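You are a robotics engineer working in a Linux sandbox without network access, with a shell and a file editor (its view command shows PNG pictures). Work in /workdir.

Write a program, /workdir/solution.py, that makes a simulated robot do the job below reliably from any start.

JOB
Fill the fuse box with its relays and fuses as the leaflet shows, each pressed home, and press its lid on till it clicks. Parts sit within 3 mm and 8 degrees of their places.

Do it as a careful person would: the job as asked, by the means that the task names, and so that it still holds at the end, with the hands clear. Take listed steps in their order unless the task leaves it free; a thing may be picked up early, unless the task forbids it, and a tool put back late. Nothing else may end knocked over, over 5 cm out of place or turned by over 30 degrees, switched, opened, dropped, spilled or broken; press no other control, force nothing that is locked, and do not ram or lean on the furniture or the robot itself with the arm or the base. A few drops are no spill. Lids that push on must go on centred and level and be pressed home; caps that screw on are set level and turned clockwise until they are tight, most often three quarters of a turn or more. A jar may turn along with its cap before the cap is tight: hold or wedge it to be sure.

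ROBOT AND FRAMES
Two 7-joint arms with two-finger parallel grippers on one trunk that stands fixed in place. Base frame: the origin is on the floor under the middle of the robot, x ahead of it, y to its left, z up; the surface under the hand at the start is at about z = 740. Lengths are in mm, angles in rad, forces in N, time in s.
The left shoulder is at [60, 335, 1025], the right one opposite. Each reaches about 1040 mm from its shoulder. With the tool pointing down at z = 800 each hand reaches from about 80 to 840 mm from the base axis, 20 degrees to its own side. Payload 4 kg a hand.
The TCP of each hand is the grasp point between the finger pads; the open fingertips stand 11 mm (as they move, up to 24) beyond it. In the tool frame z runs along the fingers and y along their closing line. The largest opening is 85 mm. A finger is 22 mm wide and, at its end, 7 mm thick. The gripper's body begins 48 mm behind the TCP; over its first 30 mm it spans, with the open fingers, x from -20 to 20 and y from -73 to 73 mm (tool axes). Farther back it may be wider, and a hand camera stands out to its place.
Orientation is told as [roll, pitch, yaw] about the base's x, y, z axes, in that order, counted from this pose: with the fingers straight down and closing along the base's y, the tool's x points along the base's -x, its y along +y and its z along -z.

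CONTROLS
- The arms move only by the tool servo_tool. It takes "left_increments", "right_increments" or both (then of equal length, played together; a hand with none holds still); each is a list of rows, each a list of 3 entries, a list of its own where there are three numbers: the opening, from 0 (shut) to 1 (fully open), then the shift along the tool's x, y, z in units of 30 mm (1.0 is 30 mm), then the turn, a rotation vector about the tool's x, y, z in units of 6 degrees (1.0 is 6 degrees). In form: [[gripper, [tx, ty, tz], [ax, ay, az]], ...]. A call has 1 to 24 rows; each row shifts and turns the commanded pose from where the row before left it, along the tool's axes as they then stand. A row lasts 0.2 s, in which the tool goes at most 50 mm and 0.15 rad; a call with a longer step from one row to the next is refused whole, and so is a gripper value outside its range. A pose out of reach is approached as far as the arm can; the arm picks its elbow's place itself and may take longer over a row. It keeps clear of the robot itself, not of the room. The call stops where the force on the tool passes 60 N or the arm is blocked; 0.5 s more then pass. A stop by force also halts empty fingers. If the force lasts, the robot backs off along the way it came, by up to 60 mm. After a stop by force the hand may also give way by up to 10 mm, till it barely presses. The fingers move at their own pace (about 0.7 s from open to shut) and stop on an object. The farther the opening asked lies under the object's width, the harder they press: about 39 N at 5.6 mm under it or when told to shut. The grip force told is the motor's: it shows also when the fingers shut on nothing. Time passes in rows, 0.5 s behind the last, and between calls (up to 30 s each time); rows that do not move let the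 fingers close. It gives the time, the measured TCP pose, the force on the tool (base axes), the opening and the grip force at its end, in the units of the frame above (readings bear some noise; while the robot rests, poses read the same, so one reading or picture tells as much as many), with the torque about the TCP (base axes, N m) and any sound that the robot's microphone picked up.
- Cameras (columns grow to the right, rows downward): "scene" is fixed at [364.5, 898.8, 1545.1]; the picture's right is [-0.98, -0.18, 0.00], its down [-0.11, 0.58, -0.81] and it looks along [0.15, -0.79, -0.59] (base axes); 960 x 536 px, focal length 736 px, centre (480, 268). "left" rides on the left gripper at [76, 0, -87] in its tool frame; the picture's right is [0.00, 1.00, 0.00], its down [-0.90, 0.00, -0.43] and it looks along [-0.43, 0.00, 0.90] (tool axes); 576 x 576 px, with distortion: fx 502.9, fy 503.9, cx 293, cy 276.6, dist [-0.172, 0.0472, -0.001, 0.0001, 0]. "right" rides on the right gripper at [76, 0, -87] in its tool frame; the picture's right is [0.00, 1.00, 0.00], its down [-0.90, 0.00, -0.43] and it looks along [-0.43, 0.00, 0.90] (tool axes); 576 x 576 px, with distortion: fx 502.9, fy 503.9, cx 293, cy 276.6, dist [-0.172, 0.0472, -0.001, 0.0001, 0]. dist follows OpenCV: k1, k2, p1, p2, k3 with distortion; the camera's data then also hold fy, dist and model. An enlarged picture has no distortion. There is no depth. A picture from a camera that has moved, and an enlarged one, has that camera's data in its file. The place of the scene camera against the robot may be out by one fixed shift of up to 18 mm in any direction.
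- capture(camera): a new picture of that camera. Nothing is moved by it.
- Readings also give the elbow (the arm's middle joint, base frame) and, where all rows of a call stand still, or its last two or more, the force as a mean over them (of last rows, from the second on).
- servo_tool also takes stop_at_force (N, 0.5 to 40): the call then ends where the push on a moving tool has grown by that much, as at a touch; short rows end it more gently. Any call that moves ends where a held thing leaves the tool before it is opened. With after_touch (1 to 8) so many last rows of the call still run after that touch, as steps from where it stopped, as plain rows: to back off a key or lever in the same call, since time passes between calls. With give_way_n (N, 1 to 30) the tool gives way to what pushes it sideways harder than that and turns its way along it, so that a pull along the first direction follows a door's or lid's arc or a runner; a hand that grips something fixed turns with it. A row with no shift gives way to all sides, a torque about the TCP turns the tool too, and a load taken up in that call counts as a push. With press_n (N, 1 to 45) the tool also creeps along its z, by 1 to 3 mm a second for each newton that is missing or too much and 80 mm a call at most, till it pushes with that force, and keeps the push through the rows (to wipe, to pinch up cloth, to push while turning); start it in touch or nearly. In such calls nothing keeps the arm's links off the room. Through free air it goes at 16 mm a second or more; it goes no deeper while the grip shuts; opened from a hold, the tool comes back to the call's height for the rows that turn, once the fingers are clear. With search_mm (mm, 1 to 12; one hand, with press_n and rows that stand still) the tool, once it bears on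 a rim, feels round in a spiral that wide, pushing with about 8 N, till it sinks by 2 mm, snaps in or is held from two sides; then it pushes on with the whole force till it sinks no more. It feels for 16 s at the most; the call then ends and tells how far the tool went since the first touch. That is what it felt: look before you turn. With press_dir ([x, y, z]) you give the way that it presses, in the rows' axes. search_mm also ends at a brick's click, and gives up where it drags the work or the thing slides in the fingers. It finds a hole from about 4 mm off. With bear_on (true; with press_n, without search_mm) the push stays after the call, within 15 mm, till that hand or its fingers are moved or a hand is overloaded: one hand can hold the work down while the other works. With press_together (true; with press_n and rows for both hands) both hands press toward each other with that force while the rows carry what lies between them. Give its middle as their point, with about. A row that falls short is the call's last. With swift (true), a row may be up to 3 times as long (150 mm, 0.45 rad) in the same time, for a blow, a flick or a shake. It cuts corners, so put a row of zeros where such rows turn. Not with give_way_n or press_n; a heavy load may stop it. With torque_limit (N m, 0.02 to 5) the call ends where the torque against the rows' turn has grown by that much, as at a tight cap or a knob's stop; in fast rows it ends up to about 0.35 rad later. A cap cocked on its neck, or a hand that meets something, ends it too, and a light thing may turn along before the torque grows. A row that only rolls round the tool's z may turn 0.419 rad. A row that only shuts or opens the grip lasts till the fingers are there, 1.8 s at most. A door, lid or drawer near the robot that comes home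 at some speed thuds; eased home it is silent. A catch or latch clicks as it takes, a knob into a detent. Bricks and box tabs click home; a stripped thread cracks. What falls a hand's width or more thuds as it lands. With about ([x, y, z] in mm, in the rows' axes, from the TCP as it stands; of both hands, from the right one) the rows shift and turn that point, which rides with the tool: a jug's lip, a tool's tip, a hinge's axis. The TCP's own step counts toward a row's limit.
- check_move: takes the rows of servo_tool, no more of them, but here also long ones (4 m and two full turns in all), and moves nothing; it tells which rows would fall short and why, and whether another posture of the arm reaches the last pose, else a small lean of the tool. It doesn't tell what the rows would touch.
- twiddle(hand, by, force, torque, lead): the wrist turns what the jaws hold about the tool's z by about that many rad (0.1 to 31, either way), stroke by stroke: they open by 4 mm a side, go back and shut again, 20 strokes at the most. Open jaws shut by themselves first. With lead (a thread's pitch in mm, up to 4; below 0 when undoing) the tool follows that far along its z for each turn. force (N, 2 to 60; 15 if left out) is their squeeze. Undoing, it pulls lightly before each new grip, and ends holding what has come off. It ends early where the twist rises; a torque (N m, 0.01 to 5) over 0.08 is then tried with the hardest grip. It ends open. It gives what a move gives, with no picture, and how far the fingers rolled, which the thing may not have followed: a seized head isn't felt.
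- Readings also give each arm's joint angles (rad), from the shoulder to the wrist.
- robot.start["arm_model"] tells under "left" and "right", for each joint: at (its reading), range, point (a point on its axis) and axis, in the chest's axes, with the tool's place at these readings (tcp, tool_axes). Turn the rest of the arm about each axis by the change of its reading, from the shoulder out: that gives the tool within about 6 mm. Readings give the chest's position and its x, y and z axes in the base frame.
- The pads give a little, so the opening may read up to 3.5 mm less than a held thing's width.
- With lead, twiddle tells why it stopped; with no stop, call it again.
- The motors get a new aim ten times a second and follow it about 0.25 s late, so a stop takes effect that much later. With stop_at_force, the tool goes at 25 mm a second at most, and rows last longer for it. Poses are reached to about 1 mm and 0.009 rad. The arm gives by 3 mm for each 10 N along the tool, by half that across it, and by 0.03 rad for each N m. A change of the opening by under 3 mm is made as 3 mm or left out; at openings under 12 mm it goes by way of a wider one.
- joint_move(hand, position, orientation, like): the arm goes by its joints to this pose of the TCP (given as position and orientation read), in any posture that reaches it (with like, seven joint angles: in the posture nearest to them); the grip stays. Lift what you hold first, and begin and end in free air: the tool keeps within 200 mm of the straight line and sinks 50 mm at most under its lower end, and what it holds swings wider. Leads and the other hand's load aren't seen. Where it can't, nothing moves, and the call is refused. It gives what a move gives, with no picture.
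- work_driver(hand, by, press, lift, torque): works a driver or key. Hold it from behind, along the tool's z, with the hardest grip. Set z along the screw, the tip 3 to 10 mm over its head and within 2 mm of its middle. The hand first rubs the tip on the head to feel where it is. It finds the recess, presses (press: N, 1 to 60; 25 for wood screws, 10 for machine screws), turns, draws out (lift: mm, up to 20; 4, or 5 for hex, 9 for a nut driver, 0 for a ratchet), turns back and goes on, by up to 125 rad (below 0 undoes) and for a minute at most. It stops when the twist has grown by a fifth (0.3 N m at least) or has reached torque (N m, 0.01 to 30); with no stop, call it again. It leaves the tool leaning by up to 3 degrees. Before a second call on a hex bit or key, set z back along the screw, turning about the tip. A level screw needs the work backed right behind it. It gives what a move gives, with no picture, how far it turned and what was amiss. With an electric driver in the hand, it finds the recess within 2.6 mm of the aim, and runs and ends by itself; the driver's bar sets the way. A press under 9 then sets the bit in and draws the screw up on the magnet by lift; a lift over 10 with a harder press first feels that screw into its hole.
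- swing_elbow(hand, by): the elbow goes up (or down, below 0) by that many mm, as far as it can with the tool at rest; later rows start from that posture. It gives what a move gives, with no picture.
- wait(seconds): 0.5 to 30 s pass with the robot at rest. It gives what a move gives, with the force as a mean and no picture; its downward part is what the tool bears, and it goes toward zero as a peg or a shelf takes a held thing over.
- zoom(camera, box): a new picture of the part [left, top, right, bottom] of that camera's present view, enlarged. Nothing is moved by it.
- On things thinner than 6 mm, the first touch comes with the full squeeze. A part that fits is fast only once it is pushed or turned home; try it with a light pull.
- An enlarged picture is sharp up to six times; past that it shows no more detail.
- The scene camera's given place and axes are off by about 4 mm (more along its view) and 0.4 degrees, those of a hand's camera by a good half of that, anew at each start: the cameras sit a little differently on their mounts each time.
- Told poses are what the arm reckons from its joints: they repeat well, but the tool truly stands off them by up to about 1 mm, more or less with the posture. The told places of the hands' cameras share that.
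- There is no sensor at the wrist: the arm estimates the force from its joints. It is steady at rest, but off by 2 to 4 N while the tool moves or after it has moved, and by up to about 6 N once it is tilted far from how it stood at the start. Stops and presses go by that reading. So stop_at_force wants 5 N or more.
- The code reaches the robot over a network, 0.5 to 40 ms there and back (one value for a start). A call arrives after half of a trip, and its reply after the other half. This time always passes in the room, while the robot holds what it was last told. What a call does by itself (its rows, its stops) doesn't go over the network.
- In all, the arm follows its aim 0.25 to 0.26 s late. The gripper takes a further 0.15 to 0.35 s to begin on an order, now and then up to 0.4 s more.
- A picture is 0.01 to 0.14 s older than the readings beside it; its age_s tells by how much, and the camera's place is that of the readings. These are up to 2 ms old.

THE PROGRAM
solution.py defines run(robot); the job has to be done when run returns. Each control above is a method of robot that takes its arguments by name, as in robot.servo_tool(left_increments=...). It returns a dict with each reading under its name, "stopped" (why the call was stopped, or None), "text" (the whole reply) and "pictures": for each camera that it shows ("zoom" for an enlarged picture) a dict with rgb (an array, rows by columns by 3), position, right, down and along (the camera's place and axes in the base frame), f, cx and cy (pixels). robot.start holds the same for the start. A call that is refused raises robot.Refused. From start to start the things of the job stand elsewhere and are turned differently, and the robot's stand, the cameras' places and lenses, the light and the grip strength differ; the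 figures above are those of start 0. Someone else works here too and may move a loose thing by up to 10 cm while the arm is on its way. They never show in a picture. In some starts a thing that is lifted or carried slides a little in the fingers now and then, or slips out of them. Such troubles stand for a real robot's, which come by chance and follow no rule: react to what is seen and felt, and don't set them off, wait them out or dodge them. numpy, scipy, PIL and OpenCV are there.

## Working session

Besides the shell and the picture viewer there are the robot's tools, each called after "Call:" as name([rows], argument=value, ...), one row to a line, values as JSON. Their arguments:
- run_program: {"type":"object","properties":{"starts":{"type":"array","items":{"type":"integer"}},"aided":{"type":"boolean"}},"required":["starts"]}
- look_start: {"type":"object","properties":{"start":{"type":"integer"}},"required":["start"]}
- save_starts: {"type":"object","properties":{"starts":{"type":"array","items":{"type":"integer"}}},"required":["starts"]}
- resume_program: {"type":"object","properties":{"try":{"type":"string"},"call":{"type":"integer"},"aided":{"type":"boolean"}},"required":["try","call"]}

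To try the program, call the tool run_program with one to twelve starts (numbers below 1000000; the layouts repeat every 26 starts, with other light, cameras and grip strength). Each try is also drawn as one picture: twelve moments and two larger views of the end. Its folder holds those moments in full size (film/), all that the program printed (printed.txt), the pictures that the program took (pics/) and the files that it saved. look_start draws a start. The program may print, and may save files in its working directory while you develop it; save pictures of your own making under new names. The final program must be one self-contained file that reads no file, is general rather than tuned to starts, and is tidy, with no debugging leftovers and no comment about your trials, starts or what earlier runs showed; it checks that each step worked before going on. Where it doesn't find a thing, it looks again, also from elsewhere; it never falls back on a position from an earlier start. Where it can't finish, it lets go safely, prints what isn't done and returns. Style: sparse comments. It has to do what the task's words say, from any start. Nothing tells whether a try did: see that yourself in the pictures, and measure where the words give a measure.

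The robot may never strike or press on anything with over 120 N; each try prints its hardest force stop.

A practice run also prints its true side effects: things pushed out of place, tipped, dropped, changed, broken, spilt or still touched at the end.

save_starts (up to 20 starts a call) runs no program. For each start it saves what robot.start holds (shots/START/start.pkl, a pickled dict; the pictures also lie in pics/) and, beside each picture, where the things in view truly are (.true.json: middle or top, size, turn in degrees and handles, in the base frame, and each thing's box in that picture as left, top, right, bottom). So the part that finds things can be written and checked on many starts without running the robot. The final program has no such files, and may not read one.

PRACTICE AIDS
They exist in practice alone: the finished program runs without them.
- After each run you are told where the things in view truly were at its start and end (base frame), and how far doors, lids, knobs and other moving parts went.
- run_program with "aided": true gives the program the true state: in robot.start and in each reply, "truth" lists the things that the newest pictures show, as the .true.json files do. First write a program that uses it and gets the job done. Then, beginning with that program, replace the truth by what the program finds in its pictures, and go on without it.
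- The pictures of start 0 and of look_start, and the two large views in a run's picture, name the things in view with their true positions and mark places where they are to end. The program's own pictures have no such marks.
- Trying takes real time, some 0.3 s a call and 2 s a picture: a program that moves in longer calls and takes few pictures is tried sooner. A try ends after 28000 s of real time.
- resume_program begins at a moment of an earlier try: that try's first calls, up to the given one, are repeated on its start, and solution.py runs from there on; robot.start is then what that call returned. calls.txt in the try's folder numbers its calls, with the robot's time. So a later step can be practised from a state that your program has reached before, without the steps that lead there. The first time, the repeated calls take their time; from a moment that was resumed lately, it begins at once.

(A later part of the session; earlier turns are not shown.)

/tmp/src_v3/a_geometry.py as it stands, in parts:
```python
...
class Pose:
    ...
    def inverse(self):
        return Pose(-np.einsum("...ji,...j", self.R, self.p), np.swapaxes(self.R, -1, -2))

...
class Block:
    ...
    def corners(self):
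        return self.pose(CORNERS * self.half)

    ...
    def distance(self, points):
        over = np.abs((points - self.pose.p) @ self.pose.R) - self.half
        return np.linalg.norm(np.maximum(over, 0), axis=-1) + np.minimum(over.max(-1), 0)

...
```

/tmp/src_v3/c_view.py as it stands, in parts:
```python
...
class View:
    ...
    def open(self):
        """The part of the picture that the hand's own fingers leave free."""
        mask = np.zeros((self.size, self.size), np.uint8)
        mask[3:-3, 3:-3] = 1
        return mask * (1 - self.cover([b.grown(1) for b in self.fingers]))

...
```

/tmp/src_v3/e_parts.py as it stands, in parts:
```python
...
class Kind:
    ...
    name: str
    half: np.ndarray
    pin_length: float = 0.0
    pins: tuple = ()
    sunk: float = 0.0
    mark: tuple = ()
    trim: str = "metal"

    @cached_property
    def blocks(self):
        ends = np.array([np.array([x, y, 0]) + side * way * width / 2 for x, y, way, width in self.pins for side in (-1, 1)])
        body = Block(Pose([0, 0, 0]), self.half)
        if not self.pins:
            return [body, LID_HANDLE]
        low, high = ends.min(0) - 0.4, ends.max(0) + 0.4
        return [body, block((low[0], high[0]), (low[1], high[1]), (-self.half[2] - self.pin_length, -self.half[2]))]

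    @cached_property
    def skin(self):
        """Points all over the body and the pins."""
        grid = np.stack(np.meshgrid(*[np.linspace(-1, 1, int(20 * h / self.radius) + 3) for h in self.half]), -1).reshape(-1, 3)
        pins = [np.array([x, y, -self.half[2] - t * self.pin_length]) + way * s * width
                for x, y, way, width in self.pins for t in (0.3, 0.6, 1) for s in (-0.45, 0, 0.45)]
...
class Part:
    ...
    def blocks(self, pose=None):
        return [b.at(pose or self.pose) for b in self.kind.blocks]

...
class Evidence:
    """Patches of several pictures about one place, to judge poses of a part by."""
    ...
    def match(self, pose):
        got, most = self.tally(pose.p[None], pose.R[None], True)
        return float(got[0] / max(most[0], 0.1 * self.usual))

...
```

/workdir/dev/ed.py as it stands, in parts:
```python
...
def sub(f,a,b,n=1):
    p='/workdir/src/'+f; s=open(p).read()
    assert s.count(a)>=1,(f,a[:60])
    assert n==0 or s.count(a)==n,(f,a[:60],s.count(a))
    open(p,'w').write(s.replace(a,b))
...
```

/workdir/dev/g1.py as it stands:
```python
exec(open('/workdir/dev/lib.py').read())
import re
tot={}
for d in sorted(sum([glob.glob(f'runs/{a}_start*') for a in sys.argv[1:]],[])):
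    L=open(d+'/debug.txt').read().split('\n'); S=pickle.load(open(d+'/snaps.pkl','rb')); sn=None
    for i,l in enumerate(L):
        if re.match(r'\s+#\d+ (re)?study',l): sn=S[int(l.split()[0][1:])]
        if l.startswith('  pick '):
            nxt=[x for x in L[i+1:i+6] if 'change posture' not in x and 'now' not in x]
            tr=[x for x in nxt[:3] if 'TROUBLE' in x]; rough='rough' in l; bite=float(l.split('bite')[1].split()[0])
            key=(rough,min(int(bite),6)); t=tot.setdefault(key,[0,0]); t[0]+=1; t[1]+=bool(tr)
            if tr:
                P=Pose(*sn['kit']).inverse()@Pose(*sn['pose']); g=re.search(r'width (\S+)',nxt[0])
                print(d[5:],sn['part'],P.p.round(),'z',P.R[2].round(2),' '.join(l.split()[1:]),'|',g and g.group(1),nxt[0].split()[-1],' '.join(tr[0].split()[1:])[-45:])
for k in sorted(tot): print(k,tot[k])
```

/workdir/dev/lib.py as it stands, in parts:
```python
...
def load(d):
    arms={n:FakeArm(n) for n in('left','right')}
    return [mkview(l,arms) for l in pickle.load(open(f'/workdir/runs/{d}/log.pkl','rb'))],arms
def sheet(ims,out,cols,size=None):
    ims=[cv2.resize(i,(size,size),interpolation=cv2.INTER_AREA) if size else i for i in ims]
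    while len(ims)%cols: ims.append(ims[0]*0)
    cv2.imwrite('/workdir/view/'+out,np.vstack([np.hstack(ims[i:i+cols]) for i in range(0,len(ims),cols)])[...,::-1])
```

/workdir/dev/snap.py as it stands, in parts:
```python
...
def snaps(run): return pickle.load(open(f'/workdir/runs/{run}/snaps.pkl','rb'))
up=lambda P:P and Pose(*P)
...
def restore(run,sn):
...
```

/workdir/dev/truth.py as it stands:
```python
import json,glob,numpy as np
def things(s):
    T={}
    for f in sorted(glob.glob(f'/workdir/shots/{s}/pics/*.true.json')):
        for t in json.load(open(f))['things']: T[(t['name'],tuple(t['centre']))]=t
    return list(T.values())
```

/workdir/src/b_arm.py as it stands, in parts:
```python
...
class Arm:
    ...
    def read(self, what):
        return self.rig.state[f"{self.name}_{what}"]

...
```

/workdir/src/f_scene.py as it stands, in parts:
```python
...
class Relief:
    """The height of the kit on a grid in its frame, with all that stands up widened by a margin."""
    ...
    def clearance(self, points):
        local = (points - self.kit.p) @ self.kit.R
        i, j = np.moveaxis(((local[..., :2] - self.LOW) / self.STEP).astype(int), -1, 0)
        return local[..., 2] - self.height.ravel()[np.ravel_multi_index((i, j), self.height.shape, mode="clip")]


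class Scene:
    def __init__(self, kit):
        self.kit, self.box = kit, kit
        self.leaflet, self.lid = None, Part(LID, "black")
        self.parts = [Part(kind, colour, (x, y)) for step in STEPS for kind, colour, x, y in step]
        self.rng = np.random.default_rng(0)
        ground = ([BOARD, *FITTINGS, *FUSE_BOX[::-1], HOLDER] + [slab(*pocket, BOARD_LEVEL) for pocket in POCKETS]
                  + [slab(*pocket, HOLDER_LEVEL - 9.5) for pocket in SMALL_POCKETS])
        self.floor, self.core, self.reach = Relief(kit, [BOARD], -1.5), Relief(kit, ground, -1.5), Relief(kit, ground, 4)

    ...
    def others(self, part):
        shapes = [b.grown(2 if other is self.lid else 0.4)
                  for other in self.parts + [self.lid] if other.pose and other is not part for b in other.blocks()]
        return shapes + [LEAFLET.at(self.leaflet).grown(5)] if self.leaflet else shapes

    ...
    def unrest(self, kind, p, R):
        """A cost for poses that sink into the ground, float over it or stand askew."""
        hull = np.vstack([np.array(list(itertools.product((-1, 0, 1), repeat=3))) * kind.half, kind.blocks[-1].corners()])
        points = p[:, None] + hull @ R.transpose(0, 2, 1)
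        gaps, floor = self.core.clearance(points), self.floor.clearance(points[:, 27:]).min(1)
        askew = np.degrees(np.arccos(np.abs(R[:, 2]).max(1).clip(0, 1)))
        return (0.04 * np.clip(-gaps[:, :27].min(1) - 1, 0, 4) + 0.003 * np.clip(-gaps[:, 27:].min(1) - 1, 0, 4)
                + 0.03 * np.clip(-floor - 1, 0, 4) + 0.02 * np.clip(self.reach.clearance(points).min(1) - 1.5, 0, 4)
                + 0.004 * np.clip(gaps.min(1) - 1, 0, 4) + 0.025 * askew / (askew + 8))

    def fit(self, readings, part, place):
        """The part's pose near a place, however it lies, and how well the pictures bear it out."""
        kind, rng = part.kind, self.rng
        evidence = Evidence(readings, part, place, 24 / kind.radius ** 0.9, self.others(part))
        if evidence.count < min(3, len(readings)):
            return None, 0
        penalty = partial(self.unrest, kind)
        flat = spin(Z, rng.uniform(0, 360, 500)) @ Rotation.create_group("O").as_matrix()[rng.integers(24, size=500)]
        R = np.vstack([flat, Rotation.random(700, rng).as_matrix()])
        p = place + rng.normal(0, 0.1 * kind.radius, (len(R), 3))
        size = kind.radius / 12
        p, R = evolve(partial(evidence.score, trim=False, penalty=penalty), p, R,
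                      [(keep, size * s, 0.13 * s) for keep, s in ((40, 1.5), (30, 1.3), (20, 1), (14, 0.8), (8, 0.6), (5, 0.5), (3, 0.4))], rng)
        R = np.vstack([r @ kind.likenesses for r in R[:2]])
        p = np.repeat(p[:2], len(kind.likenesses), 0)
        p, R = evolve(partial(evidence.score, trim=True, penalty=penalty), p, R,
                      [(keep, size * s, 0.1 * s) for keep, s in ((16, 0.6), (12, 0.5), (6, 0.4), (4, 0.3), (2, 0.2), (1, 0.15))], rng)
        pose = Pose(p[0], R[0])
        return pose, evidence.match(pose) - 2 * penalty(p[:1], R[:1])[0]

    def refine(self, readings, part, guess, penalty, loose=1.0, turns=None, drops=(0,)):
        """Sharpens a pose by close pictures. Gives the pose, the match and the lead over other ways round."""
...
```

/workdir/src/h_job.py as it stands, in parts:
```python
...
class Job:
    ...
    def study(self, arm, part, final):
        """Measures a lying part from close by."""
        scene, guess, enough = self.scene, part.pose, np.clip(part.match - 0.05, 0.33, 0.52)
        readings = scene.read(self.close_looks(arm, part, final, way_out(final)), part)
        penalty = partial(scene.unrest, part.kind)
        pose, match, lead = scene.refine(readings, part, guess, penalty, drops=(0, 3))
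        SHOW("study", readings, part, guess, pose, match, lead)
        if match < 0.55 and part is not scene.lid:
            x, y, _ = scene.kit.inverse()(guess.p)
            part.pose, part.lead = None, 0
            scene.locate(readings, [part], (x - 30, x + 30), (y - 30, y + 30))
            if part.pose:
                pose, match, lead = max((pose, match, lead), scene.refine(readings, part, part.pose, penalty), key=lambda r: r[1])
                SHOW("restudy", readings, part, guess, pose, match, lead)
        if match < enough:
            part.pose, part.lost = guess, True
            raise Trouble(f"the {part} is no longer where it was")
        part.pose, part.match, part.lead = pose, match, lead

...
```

```bash
cd /workdir; python dev/g1.py 021 023
```

```text
021_start0 10 [-115.   80.  -39.] z [ 0.   -0.89 -0.45] right 7.0 w 19.1 bite 1.7 spare 3.5 tilt 12.0 | 0.0 False rs did not close on the blue small fuse 201.8
021_start0 16 [  19. -247.  -14.] z [-0.  0.  1.] right 0.2 w 16.0 bite 12.2 spare 5.5 tilt 0.0 | 18.0 False  fingers did not close on the black lid 478.6
021_start0 16 [  20. -247.  -15.] z [0.01 0.   1.  ] right 0.1 w 16.0 bite 12.2 spare 5.5 tilt 0.0 | 18.0 False  fingers did not close on the black lid 496.8
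021_start0 16 [  19. -247.  -15.] z [-0.  0.  1.] right 0.6 w 16.0 bite 7.0 spare 5.5 tilt 0.0 | 18.0 False  fingers did not close on the black lid 511.1
021_start0 16 [  19. -247.  -14.] z [0.01 0.   1.  ] right 0.6 w 16.0 bite 7.0 spare 5.5 tilt 0.0 | 18.0 False  fingers did not close on the black lid 529.1
021_start0 16 [  19. -246.  -14.] z [0. 0. 1.] right 0.8 w 16.0 bite 13.2 spare 5.5 tilt 15.0 | 18.0 False  fingers did not close on the black lid 544.2
021_start0 16 [  19. -247.  -15.] z [-0.  0.  1.] right 0.7 w 16.0 bite 13.2 spare 5.5 tilt 15.0 | 18.0 False  fingers did not close on the black lid 562.3
021_start0 16 [  19. -246.  -15.] z [-0.  0.  1.] right 0.9 w 16.0 bite 13.2 spare 5.5 tilt 15.0 | 18.0 False  fingers did not close on the black lid 581.1
021_start0 16 [  20. -246.  -15.] z [ 0. -0.  1.] right 0.9 w 16.0 bite 7.0 spare 5.5 tilt 15.0 | 18.0 False  fingers did not close on the black lid 598.6
021_start10 16 [  74. -265.  -15.] z [ 0. -0.  1.] right 0.1 w 16.0 bite 12.2 spare 5.5 tilt 0.0 | 18.1 False  fingers did not close on the black lid 397.5
021_start10 16 [  73. -265.  -15.] z [0. 0. 1.] right 0.7 w 16.0 bite 13.2 spare 5.5 tilt 15.0 | 18.1 False  fingers did not close on the black lid 411.3
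021_start10 16 [  73. -264.  -15.] z [0. 0. 1.] right 0.7 w 16.0 bite 7.0 spare 5.5 tilt 0.0 | 18.1 False  fingers did not close on the black lid 424.7
021_start10 16 [  73. -263.  -15.] z [0. 0. 1.] right 0.9 w 16.0 bite 7.0 spare 5.5 tilt 15.0 | 18.1 False  fingers did not close on the black lid 447.1
021_start10 16 [  73. -263.  -15.] z [-0. -0.  1.] right 1.8 w 16.0 bite 9.8 spare 5.5 tilt 15.0 | 18.1 False  fingers did not close on the black lid 468.6
021_start10 16 [  73. -263.  -15.] z [ 0. -0.  1.] right 1.5 w 16.0 bite 12.2 spare 5.5 tilt 0.0 | 18.1 False  fingers did not close on the black lid 483.7
021_start10 16 [  72. -263.  -15.] z [0. 0. 1.] right 2.1 w 16.0 bite 9.9 spare 5.5 tilt 30.0 | 18.1 False  fingers did not close on the black lid 519.6
021_start10 16 [  73. -262.  -14.] z [0. 0. 1.] right 1.9 w 16.0 bite 5.2 spare 5.5 tilt 0.0 | 18.1 False  fingers did not close on the black lid 536.9
021_start11 16 [   0. -238.  -15.] z [-0.  0.  1.] right 0.1 w 16.0 bite 12.2 spare 5.5 tilt 0.0 | 17.9 False  fingers did not close on the black lid 362.2
021_start11 16 [  -1. -238.  -15.] z [0. 0. 1.] right 0.1 w 16.0 bite 12.2 spare 5.5 tilt 0.0 | 17.9 False  fingers did not close on the black lid 380.2
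021_start11 16 [  -1. -237.  -15.] z [0. 0. 1.] right 0.6 w 16.0 bite 7.0 spare 5.5 tilt 0.0 | 17.9 False  fingers did not close on the black lid 398.9
021_start11 16 [  -1. -238.  -15.] z [0. 0. 1.] right 0.7 w 16.0 bite 9.8 spare 5.5 tilt 15.0 | 17.9 False  fingers did not close on the black lid 416.6
021_start11 16 [  -1. -237.  -15.] z [-0.  0.  1.] right 0.8 w 16.0 bite 13.2 spare 5.5 tilt 15.0 | 17.9 False  fingers did not close on the black lid 437.1
021_start11 16 [  -3. -236.  -15.] z [0. 0. 1.] right 0.7 w 16.0 bite 13.2 spare 5.5 tilt 15.0 | 17.9 False  fingers did not close on the black lid 452.2
021_start11 16 [  -3. -237.  -15.] z [ 0.01 -0.    1.  ] right 0.6 w 16.0 bite 7.0 spare 5.5 tilt 0.0 | 17.9 False  fingers did not close on the black lid 470.0
021_start11 16 [  -3. -237.  -15.] z [ 0.01 -0.01  1.  ] right 0.8 w 16.0 bite 13.2 spare 5.5 tilt 15.0 | 17.9 False  fingers did not close on the black lid 483.4
021_start12 16 [  15. -294.  -15.] z [-0.  0.  1.] right 0.1 w 16.0 bite 12.2 spare 5.5 tilt 0.0 | 18.1 False  fingers did not close on the black lid 465.1
021_start12 16 [  16. -294.  -15.] z [-0.  0.  1.] right 0.6 w 16.0 bite 7.0 spare 5.5 tilt 0.0 | 18.1 False  fingers did not close on the black lid 479.5
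021_start12 16 [  14. -294.  -15.] z [ 0.   -0.01  1.  ] right 0.8 w 16.0 bite 13.2 spare 5.5 tilt 16.0 | 18.1 False  fingers did not close on the black lid 494.6
021_start12 16 [  15. -295.  -15.] z [ 0. -0.  1.] right 0.9 w 16.0 bite 7.0 spare 5.5 tilt 15.0 | 18.1 False  fingers did not close on the black lid 509.0
021_start12 16 [  15. -295.  -15.] z [ 0.   -0.01  1.  ] right 1.0 w 16.0 bite 9.8 spare 5.5 tilt 14.0 | 18.1 False  fingers did not close on the black lid 523.9
021_start12 16 [  14. -296.  -14.] z [ 0.   -0.01  1.  ] right 1.5 w 16.0 bite 12.2 spare 5.5 tilt 1.0 | 18.1 False  fingers did not close on the black lid 539.3
021_start12 16 [  15. -295.  -15.] z [0. 0. 1.] right 1.4 w 16.0 bite 13.2 spare 5.5 tilt 15.0 | 18.1 False  fingers did not close on the black lid 556.5
021_start12 16 [  13. -295.  -15.] z [ 0.   -0.01  1.  ] right 1.7 w 16.0 bite 4.7 spare 5.5 tilt 14.0 | 18.1 False  fingers did not close on the black lid 572.2
021_start13 10 [-140.  231.  -41.] z [0.   1.   0.01] left 3.4 w 19.1 bite 4.1 spare 3.5 tilt 0.0 | 19.1 False all fuse has slipped out of the fingers 190.3
021_start13 16 [  70. -266.  -15.] z [ 0. -0.  1.] right 0.1 w 16.0 bite 12.2 spare 5.5 tilt 0.0 | 17.9 False  fingers did not close on the black lid 495.9
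021_start13 16 [  70. -267.  -15.] z [ 0. -0.  1.] right 0.6 w 16.0 bite 7.0 spare 5.5 tilt 0.0 | 17.9 False  fingers did not close on the black lid 509.3
021_start13 16 [  70. -267.  -15.] z [0. 0. 1.] right 0.8 w 16.0 bite 9.8 spare 5.5 tilt 15.0 | 17.9 False  fingers did not close on the black lid 522.5
021_start13 16 [  70. -266.  -15.] z [ 0. -0.  1.] right 1.4 w 16.0 bite 13.2 spare 5.5 tilt 15.0 | 17.9 False  fingers did not close on the black lid 536.4
021_start13 16 [  70. -267.  -15.] z [ 0. -0.  1.] right 1.5 w 16.0 bite 4.7 spare 5.5 tilt 15.0 | 17.9 False  fingers did not close on the black lid 549.6
021_start13 16 [  70. -266.  -15.] z [ 0. -0.  1.] right 2.2 w 16.0 bite 12.2 spare 5.5 tilt 0.0 | 17.9 False  fingers did not close on the black lid 563.2
021_start13 16 [  69. -266.  -15.] z [0. 0. 1.] right 2.2 w 16.0 bite 5.2 spare 5.5 tilt 0.0 | 17.9 False  fingers did not close on the black lid 576.6
021_start13 16 [  70. -265.  -15.] z [0. 0. 1.] right 2.4 w 16.0 bite 9.9 spare 5.5 tilt 30.0 | 17.9 False  fingers did not close on the black lid 589.4
021_start14 16 [  -0. -238.  -15.] z [-0. -0.  1.] right 0.1 w 16.0 bite 12.2 spare 5.5 tilt 0.0 | 18.0 False  fingers did not close on the black lid 401.7
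021_start14 16 [   1. -238.  -15.] z [-0.    0.01  1.  ] right 0.1 w 16.0 bite 12.2 spare 5.5 tilt 0.0 | 18.0 False  fingers did not close on the black lid 419.5
021_start14 16 [   1. -238.  -15.] z [0. 0. 1.] right 0.7 w 16.0 bite 7.0 spare 5.5 tilt 0.0 | 18.0 False  fingers did not close on the black lid 433.2
021_start14 16 [   1. -238.  -15.] z [0. 0. 1.] right 0.7 w 16.0 bite 13.2 spare 5.5 tilt 15.0 | 18.0 False  fingers did not close on the black lid 446.2
021_start14 16 [   0. -237.  -15.] z [ 0.01 -0.    1.  ] right 0.7 w 16.0 bite 9.8 spare 5.5 tilt 15.0 | 18.0 False  fingers did not close on the black lid 465.2
021_start14 16 [  -0. -239.  -15.] z [-0.  0.  1.] right 0.8 w 16.0 bite 9.8 spare 5.5 tilt 15.0 | 18.0 False  fingers did not close on the black lid 480.6
021_start14 16 [   0. -238.  -15.] z [0. 0. 1.] right 0.7 w 16.0 bite 13.2 spare 5.5 tilt 15.0 | 18.0 False  fingers did not close on the black lid 499.1
021_start14 16 [   0. -238.  -15.] z [0. 0. 1.] right 0.9 w 16.0 bite 7.0 spare 5.5 tilt 15.0 | 18.0 False  fingers did not close on the black lid 512.3
021_start15 16 [  86. -239.  -15.] z [ 0. -0.  1.] right 0.1 w 16.0 bite 12.2 spare 5.5 tilt 0.0 | 18.0 False  fingers did not close on the black lid 713.0
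021_start15 16 [  85. -240.  -15.] z [-0. -0.  1.] right 0.1 w 16.0 bite 12.2 spare 5.5 tilt 0.0 | 18.0 False  fingers did not close on the black lid 732.1
021_start15 16 [  85. -239.  -15.] z [ 0.02 -0.    1.  ] right 0.7 w 16.0 bite 7.0 spare 5.5 tilt 1.0 | 18.0 False  fingers did not close on the black lid 750.1
021_start15 16 [  86. -240.  -15.] z [-0.   -0.01  1.  ] right 0.8 w 16.0 bite 9.8 spare 5.5 tilt 15.0 | 18.0 False  fingers did not close on the black lid 768.9
021_start15 16 [  86. -239.  -15.] z [ 0. -0.  1.] right 0.8 w 16.0 bite 13.2 spare 5.5 tilt 15.0 | 18.0 False  fingers did not close on the black lid 787.2
021_start15 16 [  86. -239.  -15.] z [0. 0. 1.] right 0.8 w 16.0 bite 13.2 spare 5.5 tilt 15.0 | 18.0 False  fingers did not close on the black lid 800.9
021_start15 16 [  86. -239.  -15.] z [ 0. -0.  1.] right 0.8 w 16.0 bite 9.8 spare 5.5 tilt 15.0 | 18.0 False  fingers did not close on the black lid 818.7
021_start15 16 [  86. -239.  -15.] z [ 0. -0.  1.] right 0.9 w 16.0 bite 7.0 spare 5.5 tilt 15.0 | 18.0 False  fingers did not close on the black lid 836.5
021_start2 16 [  22. -255.  -16.] z [-0. -0.  1.] right 0.1 w 16.0 bite 12.2 spare 5.5 tilt 0.0 | 18.1 False  fingers did not close on the black lid 392.5
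021_start2 16 [  23. -257.  -15.] z [0.   0.01 1.  ] right 0.6 w 16.0 bite 7.0 spare 5.5 tilt 0.0 | 18.1 False  fingers did not close on the black lid 405.6
021_start2 16 [  21. -258.  -15.] z [ 0. -0.  1.] right 0.7 w 16.0 bite 13.2 spare 5.5 tilt 15.0 | 18.1 False  fingers did not close on the black lid 420.8
021_start2 16 [  20. -259.  -15.] z [ 0.   -0.01  1.  ] right 0.9 w 16.0 bite 13.2 spare 5.5 tilt 15.0 | 18.1 False  fingers did not close on the black lid 435.6
021_start2 16 [  21. -259.  -15.] z [-0.   -0.01  1.  ] right 0.9 w 16.0 bite 7.0 spare 5.5 tilt 15.0 | 18.1 False  fingers did not close on the black lid 449.2
021_start2 16 [  21. -260.  -15.] z [ 0.   -0.01  1.  ] right 1.0 w 16.0 bite 8.2 spare 5.5 tilt 1.0 | 18.1 False  fingers did not close on the black lid 462.5
021_start2 16 [  20. -260.  -15.] z [ 0.01 -0.01  1.  ] right 1.4 w 16.0 bite 7.0 spare 5.5 tilt 14.0 | 18.1 False  fingers did not close on the black lid 477.4
021_start2 16 [  22. -261.  -15.] z [-0.  0.  1.] right 1.2 w 16.0 bite 12.2 spare 5.5 tilt 0.0 | 18.1 False  fingers did not close on the black lid 491.2
021_start3 16 [  91. -264.  -16.] z [ 0.03 -0.03  1.  ] right 0.1 w 16.0 bite 12.2 spare 5.5 tilt 2.0 | 18.0 False  fingers did not close on the black lid 417.2
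021_start3 16 [  91. -264.  -16.] z [ 0.04 -0.02  1.  ] right 0.2 w 16.0 bite 12.2 spare 5.5 tilt 3.0 | 18.0 False  fingers did not close on the black lid 436.1
021_start3 16 [  91. -265.  -16.] z [ 0.06 -0.03  1.  ] right 0.7 w 16.0 bite 7.0 spare 5.5 tilt 4.0 | 18.0 False  fingers did not close on the black lid 450.7
021_start3 16 [  91. -265.  -16.] z [ 0.04 -0.03  1.  ] right 0.6 w 16.0 bite 7.0 spare 5.5 tilt 3.0 | 18.0 False  fingers did not close on the black lid 468.1
021_start3 16 [  91. -266.  -16.] z [ 0.05 -0.03  1.  ] right 0.6 w 16.0 bite 13.2 spare 5.5 tilt 17.0 | 18.0 False  fingers did not close on the black lid 485.2
021_start3 16 [  91. -266.  -16.] z [ 0.04 -0.02  1.  ] right 0.7 w 16.0 bite 13.2 spare 5.5 tilt 17.0 | 18.0 False  fingers did not close on the black lid 502.9
021_start3 16 [  90. -265.  -16.] z [ 0.04 -0.02  1.  ] right 0.8 w 16.0 bite 9.8 spare 5.5 tilt 14.0 | 18.0 False  fingers did not close on the black lid 516.6
021_start3 16 [  90. -266.  -16.] z [ 0.06 -0.04  1.  ] right 1.1 w 16.0 bite 7.0 spare 5.5 tilt 13.0 | 18.0 False  fingers did not close on the black lid 536.6
021_start5 16 [  -8. -261.  -14.] z [ 0. -0.  1.] right 0.1 w 16.0 bite 12.2 spare 5.5 tilt 0.0 | 18.1 False  fingers did not close on the black lid 395.7
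021_start5 16 [  -9. -261.  -15.] z [-0. -0.  1.] right 0.1 w 16.0 bite 12.2 spare 5.5 tilt 0.0 | 18.1 False  fingers did not close on the black lid 415.7
021_start5 16 [  -8. -260.  -15.] z [-0.  0.  1.] right 0.6 w 16.0 bite 13.2 spare 5.5 tilt 15.0 | 18.1 False  fingers did not close on the black lid 436.6
021_start5 16 [  -9. -259.  -15.] z [-0.  0.  1.] right 0.6 w 16.0 bite 7.0 spare 5.5 tilt 0.0 | 18.1 False  fingers did not close on the black lid 456.0
021_start5 16 [  -9. -259.  -14.] z [-0.01 -0.01  1.  ] right 0.7 w 16.0 bite 13.2 spare 5.5 tilt 14.0 | 18.1 False  fingers did not close on the black lid 473.3
021_start5 16 [  -9. -261.  -15.] z [ 0. -0.  1.] right 0.8 w 16.0 bite 7.0 spare 5.5 tilt 0.0 | 18.1 False  fingers did not close on the black lid 491.7
021_start5 16 [  -9. -261.  -14.] z [-0.  0.  1.] right 0.8 w 16.0 bite 9.8 spare 5.5 tilt 15.0 | 18.1 False  fingers did not close on the black lid 505.6
021_start5 16 [  -9. -262.  -14.] z [-0.  0.  1.] right 0.9 w 16.0 bite 7.0 spare 5.5 tilt 15.0 | 18.1 False  fingers did not close on the black lid 520.0
021_start6 16 [  -0. -238.  -14.] z [ 0. -0.  1.] right 0.1 w 16.0 bite 12.2 spare 5.5 tilt 0.0 | 17.9 False  fingers did not close on the black lid 562.7
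021_start6 16 [  -1. -238.  -15.] z [0.01 0.   1.  ] right 0.1 w 16.0 bite 12.2 spare 5.5 tilt 0.0 | 17.9 False  fingers did not close on the black lid 579.9
021_start6 16 [  -1. -238.  -15.] z [ 0.01 -0.    1.  ] right 0.7 w 16.0 bite 9.8 spare 5.5 tilt 15.0 | 17.9 False  fingers did not close on the black lid 598.4
021_start6 16 [  -1. -238.  -15.] z [0. 0. 1.] right 0.7 w 16.0 bite 7.0 spare 5.5 tilt 0.0 | 17.9 False  fingers did not close on the black lid 615.7
021_start6 16 [  -1. -239.  -15.] z [-0.01  0.    1.  ] right 0.8 w 16.0 bite 13.2 spare 5.5 tilt 15.0 | 17.9 False  fingers did not close on the black lid 627.9
021_start6 16 [   0. -238.  -14.] z [-0.  0.  1.] right 0.7 w 16.0 bite 13.2 spare 5.5 tilt 15.0 | 17.9 False  fingers did not close on the black lid 641.0
021_start6 16 [   0. -238.  -14.] z [ 0. -0.  1.] right 0.7 w 16.0 bite 7.0 spare 5.5 tilt 0.0 | 17.9 False  fingers did not close on the black lid 658.7
021_start6 16 [  -0. -238.  -14.] z [0. 0. 1.] right 0.8 w 16.0 bite 9.8 spare 5.5 tilt 15.0 | 17.9 False  fingers did not close on the black lid 674.2
021_start7 11 [-118.   50.  -42.] z [-0.02  1.    0.  ] left 13.4 rough w 20.0 bite 1.6 spare 2.0 tilt 36.0 | 0.0 False  did not close on the yellow small fuse 296.9
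021_start7 16 [  40. -241.  -15.] z [-0. -0.  1.] right 0.1 w 16.0 bite 12.2 spare 5.5 tilt 0.0 | 17.9 False  fingers did not close on the black lid 525.8
021_start7 16 [  40. -242.  -15.] z [-0.  0.  1.] right 0.1 w 16.0 bite 12.2 spare 5.5 tilt 0.0 | 17.9 False  fingers did not close on the black lid 544.6
021_start7 16 [  39. -241.  -15.] z [-0.01 -0.    1.  ] right 0.6 w 16.0 bite 7.0 spare 5.5 tilt 0.0 | 17.9 False  fingers did not close on the black lid 559.0
021_start7 16 [  39. -242.  -15.] z [-0. -0.  1.] right 0.6 w 16.0 bite 7.0 spare 5.5 tilt 0.0 | 17.9 False  fingers did not close on the black lid 576.5
021_start7 16 [  39. -241.  -15.] z [-0.01 -0.    1.  ] right 0.7 w 16.0 bite 13.2 spare 5.5 tilt 15.0 | 17.9 False  fingers did not close on the black lid 591.0
021_start7 16 [  39. -242.  -15.] z [ 0.   -0.01  1.  ] right 0.8 w 16.0 bite 9.8 spare 5.5 tilt 14.0 | 17.9 False  fingers did not close on the black lid 610.2
021_start7 16 [  40. -241.  -15.] z [-0.  0.  1.] right 0.8 w 16.0 bite 9.8 spare 5.5 tilt 15.0 | 17.9 False  fingers did not close on the black lid 624.6
021_start7 16 [  40. -241.  -15.] z [-0. -0.  1.] right 0.8 w 16.0 bite 9.8 spare 5.5 tilt 15.0 | 17.9 False  fingers did not close on the black lid 642.4
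023_start0 10 [-116.   80.  -39.] z [ 0.02 -0.91 -0.41] right 9.2 rough w 24.0 bite 2.6 spare 5.5 tilt 12.0 | 0.0 False s did not close on the blue small fuse 1194.4
023_start1 3 [129. 365. -27.] z [-0.3  -0.95  0.01] left 7.3 rough w 38.0 bite 6.0 spare 5.5 tilt 12.0 | 0.0 False rs did not close on the grey cube relay 292.6
023_start1 11 [-121.   82.  -41.] z [-0.02  1.    0.07] left 4.0 w 19.1 bite 3.4 spare 5.5 tilt 4.0 | 19.1 False ll fuse has slipped out of the fingers 1052.7
023_start1 14 [-18. 370. -41.] z [ 0. -1.  0.] left 6.7 w 19.1 bite 2.7 spare 2.0 tilt 0.0 | None True did not close on the purple small fuse 1604.7
023_start1 14 [-231.  130.  -41.] z [ 0.02 -1.    0.07] left 3.8 w 19.1 bite 3.4 spare 5.5 tilt 4.0 | 0.0 False did not close on the purple small fuse 1673.5
023_start13 15 [-89. 258. -33.] z [-0.02  0.99 -0.14] left 4.8 w 19.1 bite 2.8 spare 3.5 tilt 7.0 | 19.1 False ll fuse has slipped out of the fingers 1073.6
023_start13 11 [-133.  132.  -42.] z [ 0.04  1.   -0.01] left 6.2 w 19.1 bite 2.0 spare 3.5 tilt 2.0 | 19.1 False ll fuse has slipped out of the fingers 1440.0
023_start15 12 [-119.   71.  -41.] z [0.02 1.   0.07] left 4.4 w 19.1 bite 2.6 spare 5.5 tilt 4.0 | 0.0 False  did not close on the white small fuse 1084.6
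023_start15 12 [-116.   81.  -38.] z [0.14 0.98 0.14] left 4.7 w 19.1 bite 3.0 spare 5.5 tilt 11.0 | 0.0 False  did not close on the white small fuse 1106.7
023_start15 13 [-118.  135.  -41.] z [-0.03  1.    0.06] left 4.2 w 19.1 bite 3.4 spare 5.5 tilt 4.0 | 19.2 False ll fuse has slipped out of the fingers 1221.5
023_start15 14 [-173.  130.  -39.] z [0.37 0.93 0.03] left 7.3 rough w 22.0 bite 5.9 spare 5.5 tilt 0.0 | 0.0 False did not close on the purple small fuse 1612.1
023_start19 10 [  5. 248. -24.] z [0.   0.11 0.99] left 10.2 rough w 20.0 bite 1.8 spare 5.5 tilt 0.0 | 0.0 False s did not close on the blue small fuse 1276.3
023_start19 10 [  4. 247. -24.] z [-0.01 -0.03  1.  ] left 8.9 rough w 6.0 bite 2.9 spare 5.5 tilt 0.0 | 0.0 False s did not close on the blue small fuse 1308.1
023_start19 10 [  4. 247. -23.] z [ 0.01 -0.07  1.  ] left 8.4 w 19.1 bite 1.6 spare 5.5 tilt 4.0 | 0.0 False s did not close on the blue small fuse 1339.7
023_start19 10 [  4. 248. -23.] z [-0.  0.  1.] left 5.8 w 5.1 bite 2.1 spare 5.5 tilt 0.0 | 0.0 False s did not close on the blue small fuse 1369.2
023_start19 10 [  4. 248. -23.] z [-0.01 -0.01  1.  ] left 6.4 w 5.1 bite 2.1 spare 5.5 tilt 0.0 | 0.0 False s did not close on the blue small fuse 1389.0
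023_start19 10 [  6. 248. -24.] z [0. 0. 1.] right 10.3 rough w 6.0 bite 1.9 spare 5.5 tilt 0.0 | 0.0 False s did not close on the blue small fuse 1415.5
023_start19 10 [  8. 248. -24.] z [-0.   -0.27  0.96] left 10.1 rough w 20.0 bite 1.9 spare 5.5 tilt 0.0 | 0.0 False s did not close on the blue small fuse 1454.8
023_start19 15 [-177.  180.  -38.] z [0.38 0.92 0.08] left 7.3 rough w 20.0 bite 6.0 spare 5.5 tilt 0.0 | 9.6 False ll fuse has slipped out of the fingers 1650.1
023_start21 7 [  5. 374. -37.] z [ 0.99  0.16 -0.03] left 1.8 w 29.0 bite 5.3 spare 5.5 tilt 9.0 | 0.0 False ers did not close on the red large fuse 829.9
023_start21 7 [  7. 377. -38.] z [-0.99 -0.1   0.07] left 3.3 w 29.0 bite 3.8 spare 3.5 tilt 7.0 | 0.0 False ers did not close on the red large fuse 849.0
023_start21 7 [  9. 371. -39.] z [1.   0.06 0.04] left 7.6 rough w 24.0 bite 3.9 spare 5.5 tilt 0.0 | 0.0 False ers did not close on the red large fuse 878.5
023_start21 7 [  5. 370. -40.] z [-1.   -0.03  0.01] left 7.7 rough w 22.0 bite 3.5 spare 5.5 tilt 0.0 | 0.0 False ers did not close on the red large fuse 899.5
023_start22 7 [-69. 123. -31.] z [1.   0.02 0.01] right 8.1 rough w 24.0 bite 3.3 spare 5.5 tilt 0.0 | 0.0 False ers did not close on the red large fuse 834.9
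023_start4 9 [  4. 247. -23.] z [-0.    0.02  1.  ] left 5.7 w 5.1 bite 2.1 spare 5.5 tilt 1.0 | 0.0 False ers did not close on the red small fuse 990.5
023_start4 9 [  4. 248. -24.] z [-0.02 -0.06  1.  ] left 9.0 rough w 6.0 bite 2.6 spare 5.5 tilt 0.0 | 0.0 False rs did not close on the red small fuse 1012.5
023_start4 9 [  9. 247. -24.] z [-0.01 -0.05  1.  ] right 9.0 rough w 6.0 bite 2.7 spare 5.5 tilt 0.0 | 0.0 False rs did not close on the red small fuse 1062.1
023_start4 9 [  8. 247. -24.] z [ 0.   -0.13  0.99] right 8.8 rough w 20.0 bite 3.1 spare 5.5 tilt 0.0 | 0.0 False rs did not close on the red small fuse 1091.2
023_start7 15 [-45. 370. -41.] z [ 0.03 -1.    0.01] left 6.7 w 19.1 bite 3.1 spare 2.0 tilt 2.0 | None True s did not close on the blue small fuse 1579.8
023_start7 15 [-45. 370. -41.] z [-0.01  1.   -0.01] left 6.7 w 19.1 bite 3.1 spare 2.0 tilt 1.0 | None True s did not close on the blue small fuse 1604.0
023_start8 6 [-122.  128.  -38.] z [ 1.    0.03 -0.09] left 3.8 w 29.0 bite 2.6 spare 5.5 tilt 6.0 | 29.2 False rge fuse has slipped out of the fingers 678.2
023_start8 10 [  5. 327. -23.] z [-0.28 -0.36  0.89] left 7.9 rough w 8.0 bite 3.5 spare 5.5 tilt 0.0 | 5.2 False ll fuse has slipped out of the fingers 1223.2
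023_start8 10 [-228.  129.  -39.] z [ 0.07 -1.    0.07] left 3.5 w 19.1 bite 3.4 spare 5.5 tilt 6.0 | 0.0 False s did not close on the blue small fuse 1291.2
023_start8 12 [-227.  126.  -38.] z [0.22 0.96 0.16] left 6.6 w 19.1 bite 2.6 spare 5.5 tilt 14.0 | 0.0 False  did not close on the white small fuse 1542.4
023_start9 8 [-200.  154.  -40.] z [-1.   -0.02  0.  ] left 1.5 w 29.0 bite 6.8 spare 5.5 tilt 1.0 | 0.0 False s did not close on the green large fuse 743.5
023_start9 11 [-132.  327.  -41.] z [ 0.04  1.   -0.02] left 6.7 w 19.1 bite 2.6 spare 2.0 tilt 3.0 | 0.0 False did not close on the yellow small fuse 1544.5
(False, 1) [2, 2]
(False, 2) [25, 10]
(False, 3) [117, 8]
(False, 4) [29, 3]
(False, 5) [13, 3]
(False, 6) [202, 93]
(True, 1) [4, 4]
(True, 2) [9, 4]
(True, 3) [9, 5]
(True, 4) [13, 0]
(True, 5) [11, 1]
(True, 6) [5, 2]
```

```bash
cd /workdir; cat > dev/g2.py <<'E'
exec(open('/workdir/dev/lib.py').read())
import re
def crops(d):
    ims=[cv2.imread(f) for f in sorted(glob.glob(d+'/crops*.jpg'))]
    return [im[i:i+200,j:j+200] for im in ims for i in range(0,len(im),200) for j in range(0,1600,200)]
out=[]
skip=[a[1:] for a in sys.argv[1:] if a[0]=='-']
for d in sorted(sum([glob.glob(f'runs/{a}*') for a in sys.argv[1:] if a[0]!='-'],[])):
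    if any(d.endswith(s) for s in skip): continue
    L=open(d+'/debug.txt').read().split('\n'); S=pickle.load(open(d+'/snaps.pkl','rb')); C=crops(d); first=np.cumsum([0]+[len(s['views']) for s in S])
    for i,l in enumerate(L):
        if re.match(r'\s+#\d+ (re)?study',l): k=int(l.split()[0][1:])
        if l.startswith('  pick '):
            nxt=[x for x in L[i+1:i+6] if 'change posture' not in x and 'now' not in x]
            if any('TROUBLE the fingers' in x for x in nxt[:3]):
                for j in (first[k],first[k]+1):
                    im=C[j].copy(); cv2.putText(im,d[9:] if j==first[k] else ' '.join(l.split()[3:7]),(2,194),0,.45,(0,255,255)); out.append(im[...,::-1])
sheet(out,'fails.jpg',8)
E
python dev/g2.py 023 -start19 -start4; cat /tmp/p1.txt | cut -c1-170 | grep -v "^  zoom" | grep -v " leaf " | awk '/BAD|MISS|Trace|Error/' | head -40
```

```text
(no output)
```

View /workdir/view/fails.jpg

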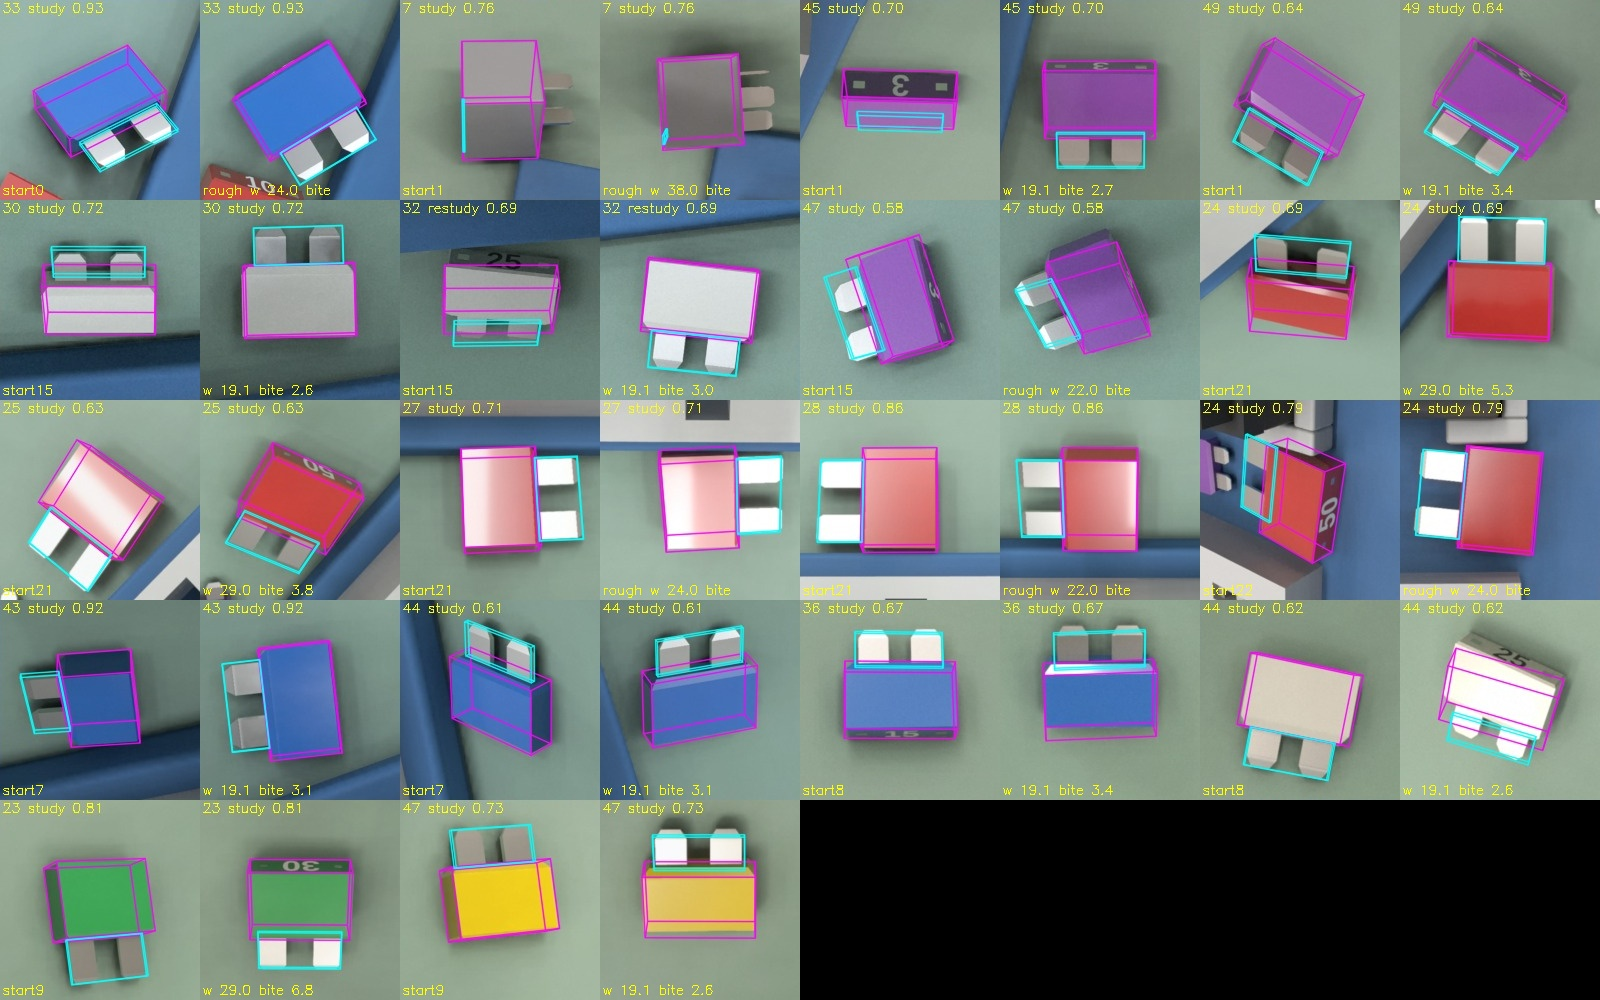

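```bash
cd /workdir; cat /tmp/p1.txt | cut -c1-170 | awk '/BAD|MISS|Trace|Error/' | head -30; grep -c "err median" /tmp/p1.txt /tmp/o1 /tmp/o2; cat > /tmp/e.py <<'E'
exec(open('/workdir/dev/ed.py').read())
sub('e_parts.py','''    @cached_property
    def likenesses(self):''','''    @cached_property
    def hull(self):
        """27 points of the body, then the corners of the pins or the handle."""
        return np.vstack([np.array(list(itertools.product((-1, 0, 1), repeat=3))) * self.half, self.blocks[-1].corners()])

    @cached_property
    def likenesses(self):''')
sub('f_scene.py','''        hull = np.vstack([np.array(list(itertools.product((-1, 0, 1), repeat=3))) * kind.half, kind.blocks[-1].corners()])
        points = p[:, None] + hull @ R.transpose(0, 2, 1)
''','''        points = p[:, None] + kind.hull @ R.transpose(0, 2, 1)
''')
sub('f_scene.py','''    def fit(self, readings, part, place):''','''    def resting_cost(self, part):
        """The same for a known scene, where a part with nothing to lean on has to lie flat."""
        kind = part.kind
        near = [shape for shape in self.others(part) if shape.distance(part.pose.p) < kind.radius + kind.pin_length + 5]

        def penalty(p, R):
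            points = p[:, None] + kind.hull @ R.transpose(0, 2, 1)
            gaps = self.fringe.clearance(points)
            ground = points[..., 2] - gaps
            props = np.min([shape.distance(points) - 2 for shape in near] + [np.where(ground > ground.min(1, keepdims=True) + 1.5, gaps, 9)], 0)
            askew = np.degrees(np.arccos(np.abs(R[:, 2]).max(1).clip(0, 1)))
            loose = np.clip(0.05 * np.clip(gaps.min(1) - 0.4, 0, None) + 0.012 * askew, 0, 0.16) * np.clip(props.min(1) - 1, 0, 1)
            return self.unrest(kind, p, R) + loose
        return penalty

    def fit(self, readings, part, place):''')
sub('f_scene.py','''self.floor, self.core, self.reach = Relief(kit, [BOARD], -1.5), Relief(kit, ground, -1.5), Relief(kit, ground, 4)''',
'''self.floor = Relief(kit, [BOARD], -1.5)
        self.core, self.fringe, self.reach = (Relief(kit, ground, margin) for margin in (-1.5, 1, 4))''')
sub('h_job.py','penalty = partial(scene.unrest, part.kind)','penalty = scene.resting_cost(part)')
E
python /tmp/e.py; cat > dev/r1.py <<'E'
exec(open('/workdir/dev/snap.py').read())
cv2.setNumThreads(1)
res=[]
for run in sys.argv[2:]:
    for k,sn in enumerate(snaps(run)):
        if sn['tag']!='study' or sn['part']==16: continue
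        sc,part,vs=restore(run,sn); guess=up(sn['guess']); part.pose=guess; rd=sc.read(vs,part); old=up(sn['pose'])
        pose,m,lead=sc.refine(rd,part,guess,sc.resting_cost(part),drops=(0,3))
        ev=Evidence(rd,part,old.p,52/part.kind.radius**.8,sc.others(part)); m0=ev.match(old) if ev.count else 0
        ask=lambda P:np.degrees(np.arccos(np.abs(P.R[2]).max().clip(0,1))); gp=lambda P:sc.fringe.clearance(P(part.kind.hull)).min()
        res.append((run,k,sn['part'],m0,m,ask(old),ask(pose),gp(old),gp(pose),np.linalg.norm(pose.p-old.p)))
        if m0>.4 and (res[-1][-1]>1.5 or m<m0-.08): print(run,k,part,(sc.kit.inverse()@pose).p.round(),'m %.2f %.2f askew %.0f %.0f gap %.1f %.1f moved %.1f'%res[-1][3:],flush=True)
pickle.dump(res,open(sys.argv[1],'wb'))
E
sleep 400; grep -c "err median" /tmp/p1.txt /tmp/o1 /tmp/o2
```

```text
/tmp/p1.txt:0
/tmp/o1:6
/tmp/o2:6
/tmp/p1.txt:48
/tmp/o1:24
/tmp/o2:24
```

```bash
cd /workdir; cat /tmp/p1.txt | cut -c1-170 | awk '/BAD|MISS|Trace|Error/' | head -30; export OMP_NUM_THREADS=1 OPENBLAS_NUM_THREADS=1; (python dev/r1.py /tmp/r1a.pkl 023_start{8,15,21} > /tmp/a.txt 2>&1 & python dev/r1.py /tmp/r1b.pkl 023_start{19,1,9} > /tmp/b.txt 2>&1; wait); cat /tmp/a.txt /tmp/b.txt | cut -c1-150
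```

```text
   BAD orange large fuse [604.    58.43 768.53] [604.0, 58.0, 765.0] [0.   0.43 3.53] tilt 3 0 0.66
   BAD green large fuse [654.33 195.93 768.4 ] [654.0, 196.0, 765.0] [ 0.33 -0.07  3.4 ] tilt 3 -1 0.6
   BAD black cube relay [745.82  -7.67 755.86] [746.0, -9.0, 754.0] [-0.18  1.33  1.86] tilt 90 0 0.68
   BAD green large fuse [502.79  74.88 754.32] [502.0, 75.0, 752.0] [ 0.79 -0.12  2.32] tilt 90 1 0.59
   BAD red small fuse [472.11  28.85 743.61] [471.0, 29.0, 743.0] [ 1.11 -0.15  0.61] tilt 90 10 0.57
   BAD purple small fuse [587.94  19.86 770.05] [588.0, 19.0, 768.0] [-0.06  0.86  2.05] tilt 1 0 0.78
   BAD green large fuse [603.64  96.63 768.76] [604.0, 96.0, 765.0] [-0.36  0.63  3.76] tilt 3 -1 0.56
   BAD purple small fuse [486.22  18.95 748.86] [486.0, 19.0, 749.0] [ 0.22 -0.05 -0.14] tilt 180 -1 0.28
   BAD red small fuse [560.66 130.23 750.66] [560.0, 130.0, 751.0] [ 0.66  0.23 -0.34] tilt 90 -9 0.78
   BAD red large fuse [595.34 285.2  745.67] [595.0, 283.0, 747.0] [ 0.34  2.2  -1.33] tilt 98 -5 0.59
   BAD blue small fuse [653.59 238.28 758.78] [654.0, 236.0, 759.0] [-0.41  2.28 -0.22] tilt 28 -5 0.68
   BAD grey cube relay [775.55 244.07 758.87] [775.0, 242.0, 760.0] [ 0.55  2.07 -1.13] tilt 112 0 0.58
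   BAD red large fuse [595.75 284.82 745.7 ] [595.0, 283.0, 747.0] [ 0.75  1.82 -1.3 ] tilt 98 -4 0.72
   BAD red large fuse [603.52 183.85 768.94] [604.0, 184.0, 765.0] [-0.48 -0.15  3.94] tilt 3 -2 0.61
   BAD blue small fuse [602.48 107.38 757.49] [604.0, 107.0, 757.0] [-1.52  0.38  0.49] tilt 10 -9 0.79
   BAD blue small fuse [490.86 159.97 747.75] [491.0, 160.0, 748.0] [-0.14 -0.03 -0.25] tilt 83 0 0.27
   BAD blue small fuse [602.43 107.45 756.74] [604.0, 107.0, 757.0] [-1.57  0.45 -0.26] tilt 10 -9 0.86
   BAD blue small fuse [506.62  22.29 751.46] [507.0, 22.0, 751.0] [-0.38  0.29  0.46] tilt 90 0 0.28
023_start8 36 blue small fuse [-228.  129.  -41.] m 0.69 0.65 askew 6 0 gap 1.3 0.4 moved 2.0
023_start8 40 red small fuse [-118.  294.  -41.] m 0.82 0.70 askew 2 7 gap -6.1 -4.0 moved 0.8
023_start8 44 white small fuse [-226.  126.  -41.] m 0.62 0.57 askew 16 1 gap 0.1 0.4 moved 2.6
023_start21 25 red large fuse [  5. 376. -40.] m 0.63 0.28 askew 7 0 gap -1.0 -0.4 moved 2.7
023_start21 26 red large fuse [  9. 372. -40.] m 0.65 0.41 askew 1 0 gap -0.8 -0.3 moved 1.1
023_start19 52 blue small fuse [-177.  180.  -40.] m 0.61 0.67 askew 23 12 gap -0.0 -0.9 moved 2.8
023_start1 25 green large fuse [  5. 287.  -9.] m 0.86 0.96 askew 2 4 gap 0.6 -2.2 moved 2.5
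```

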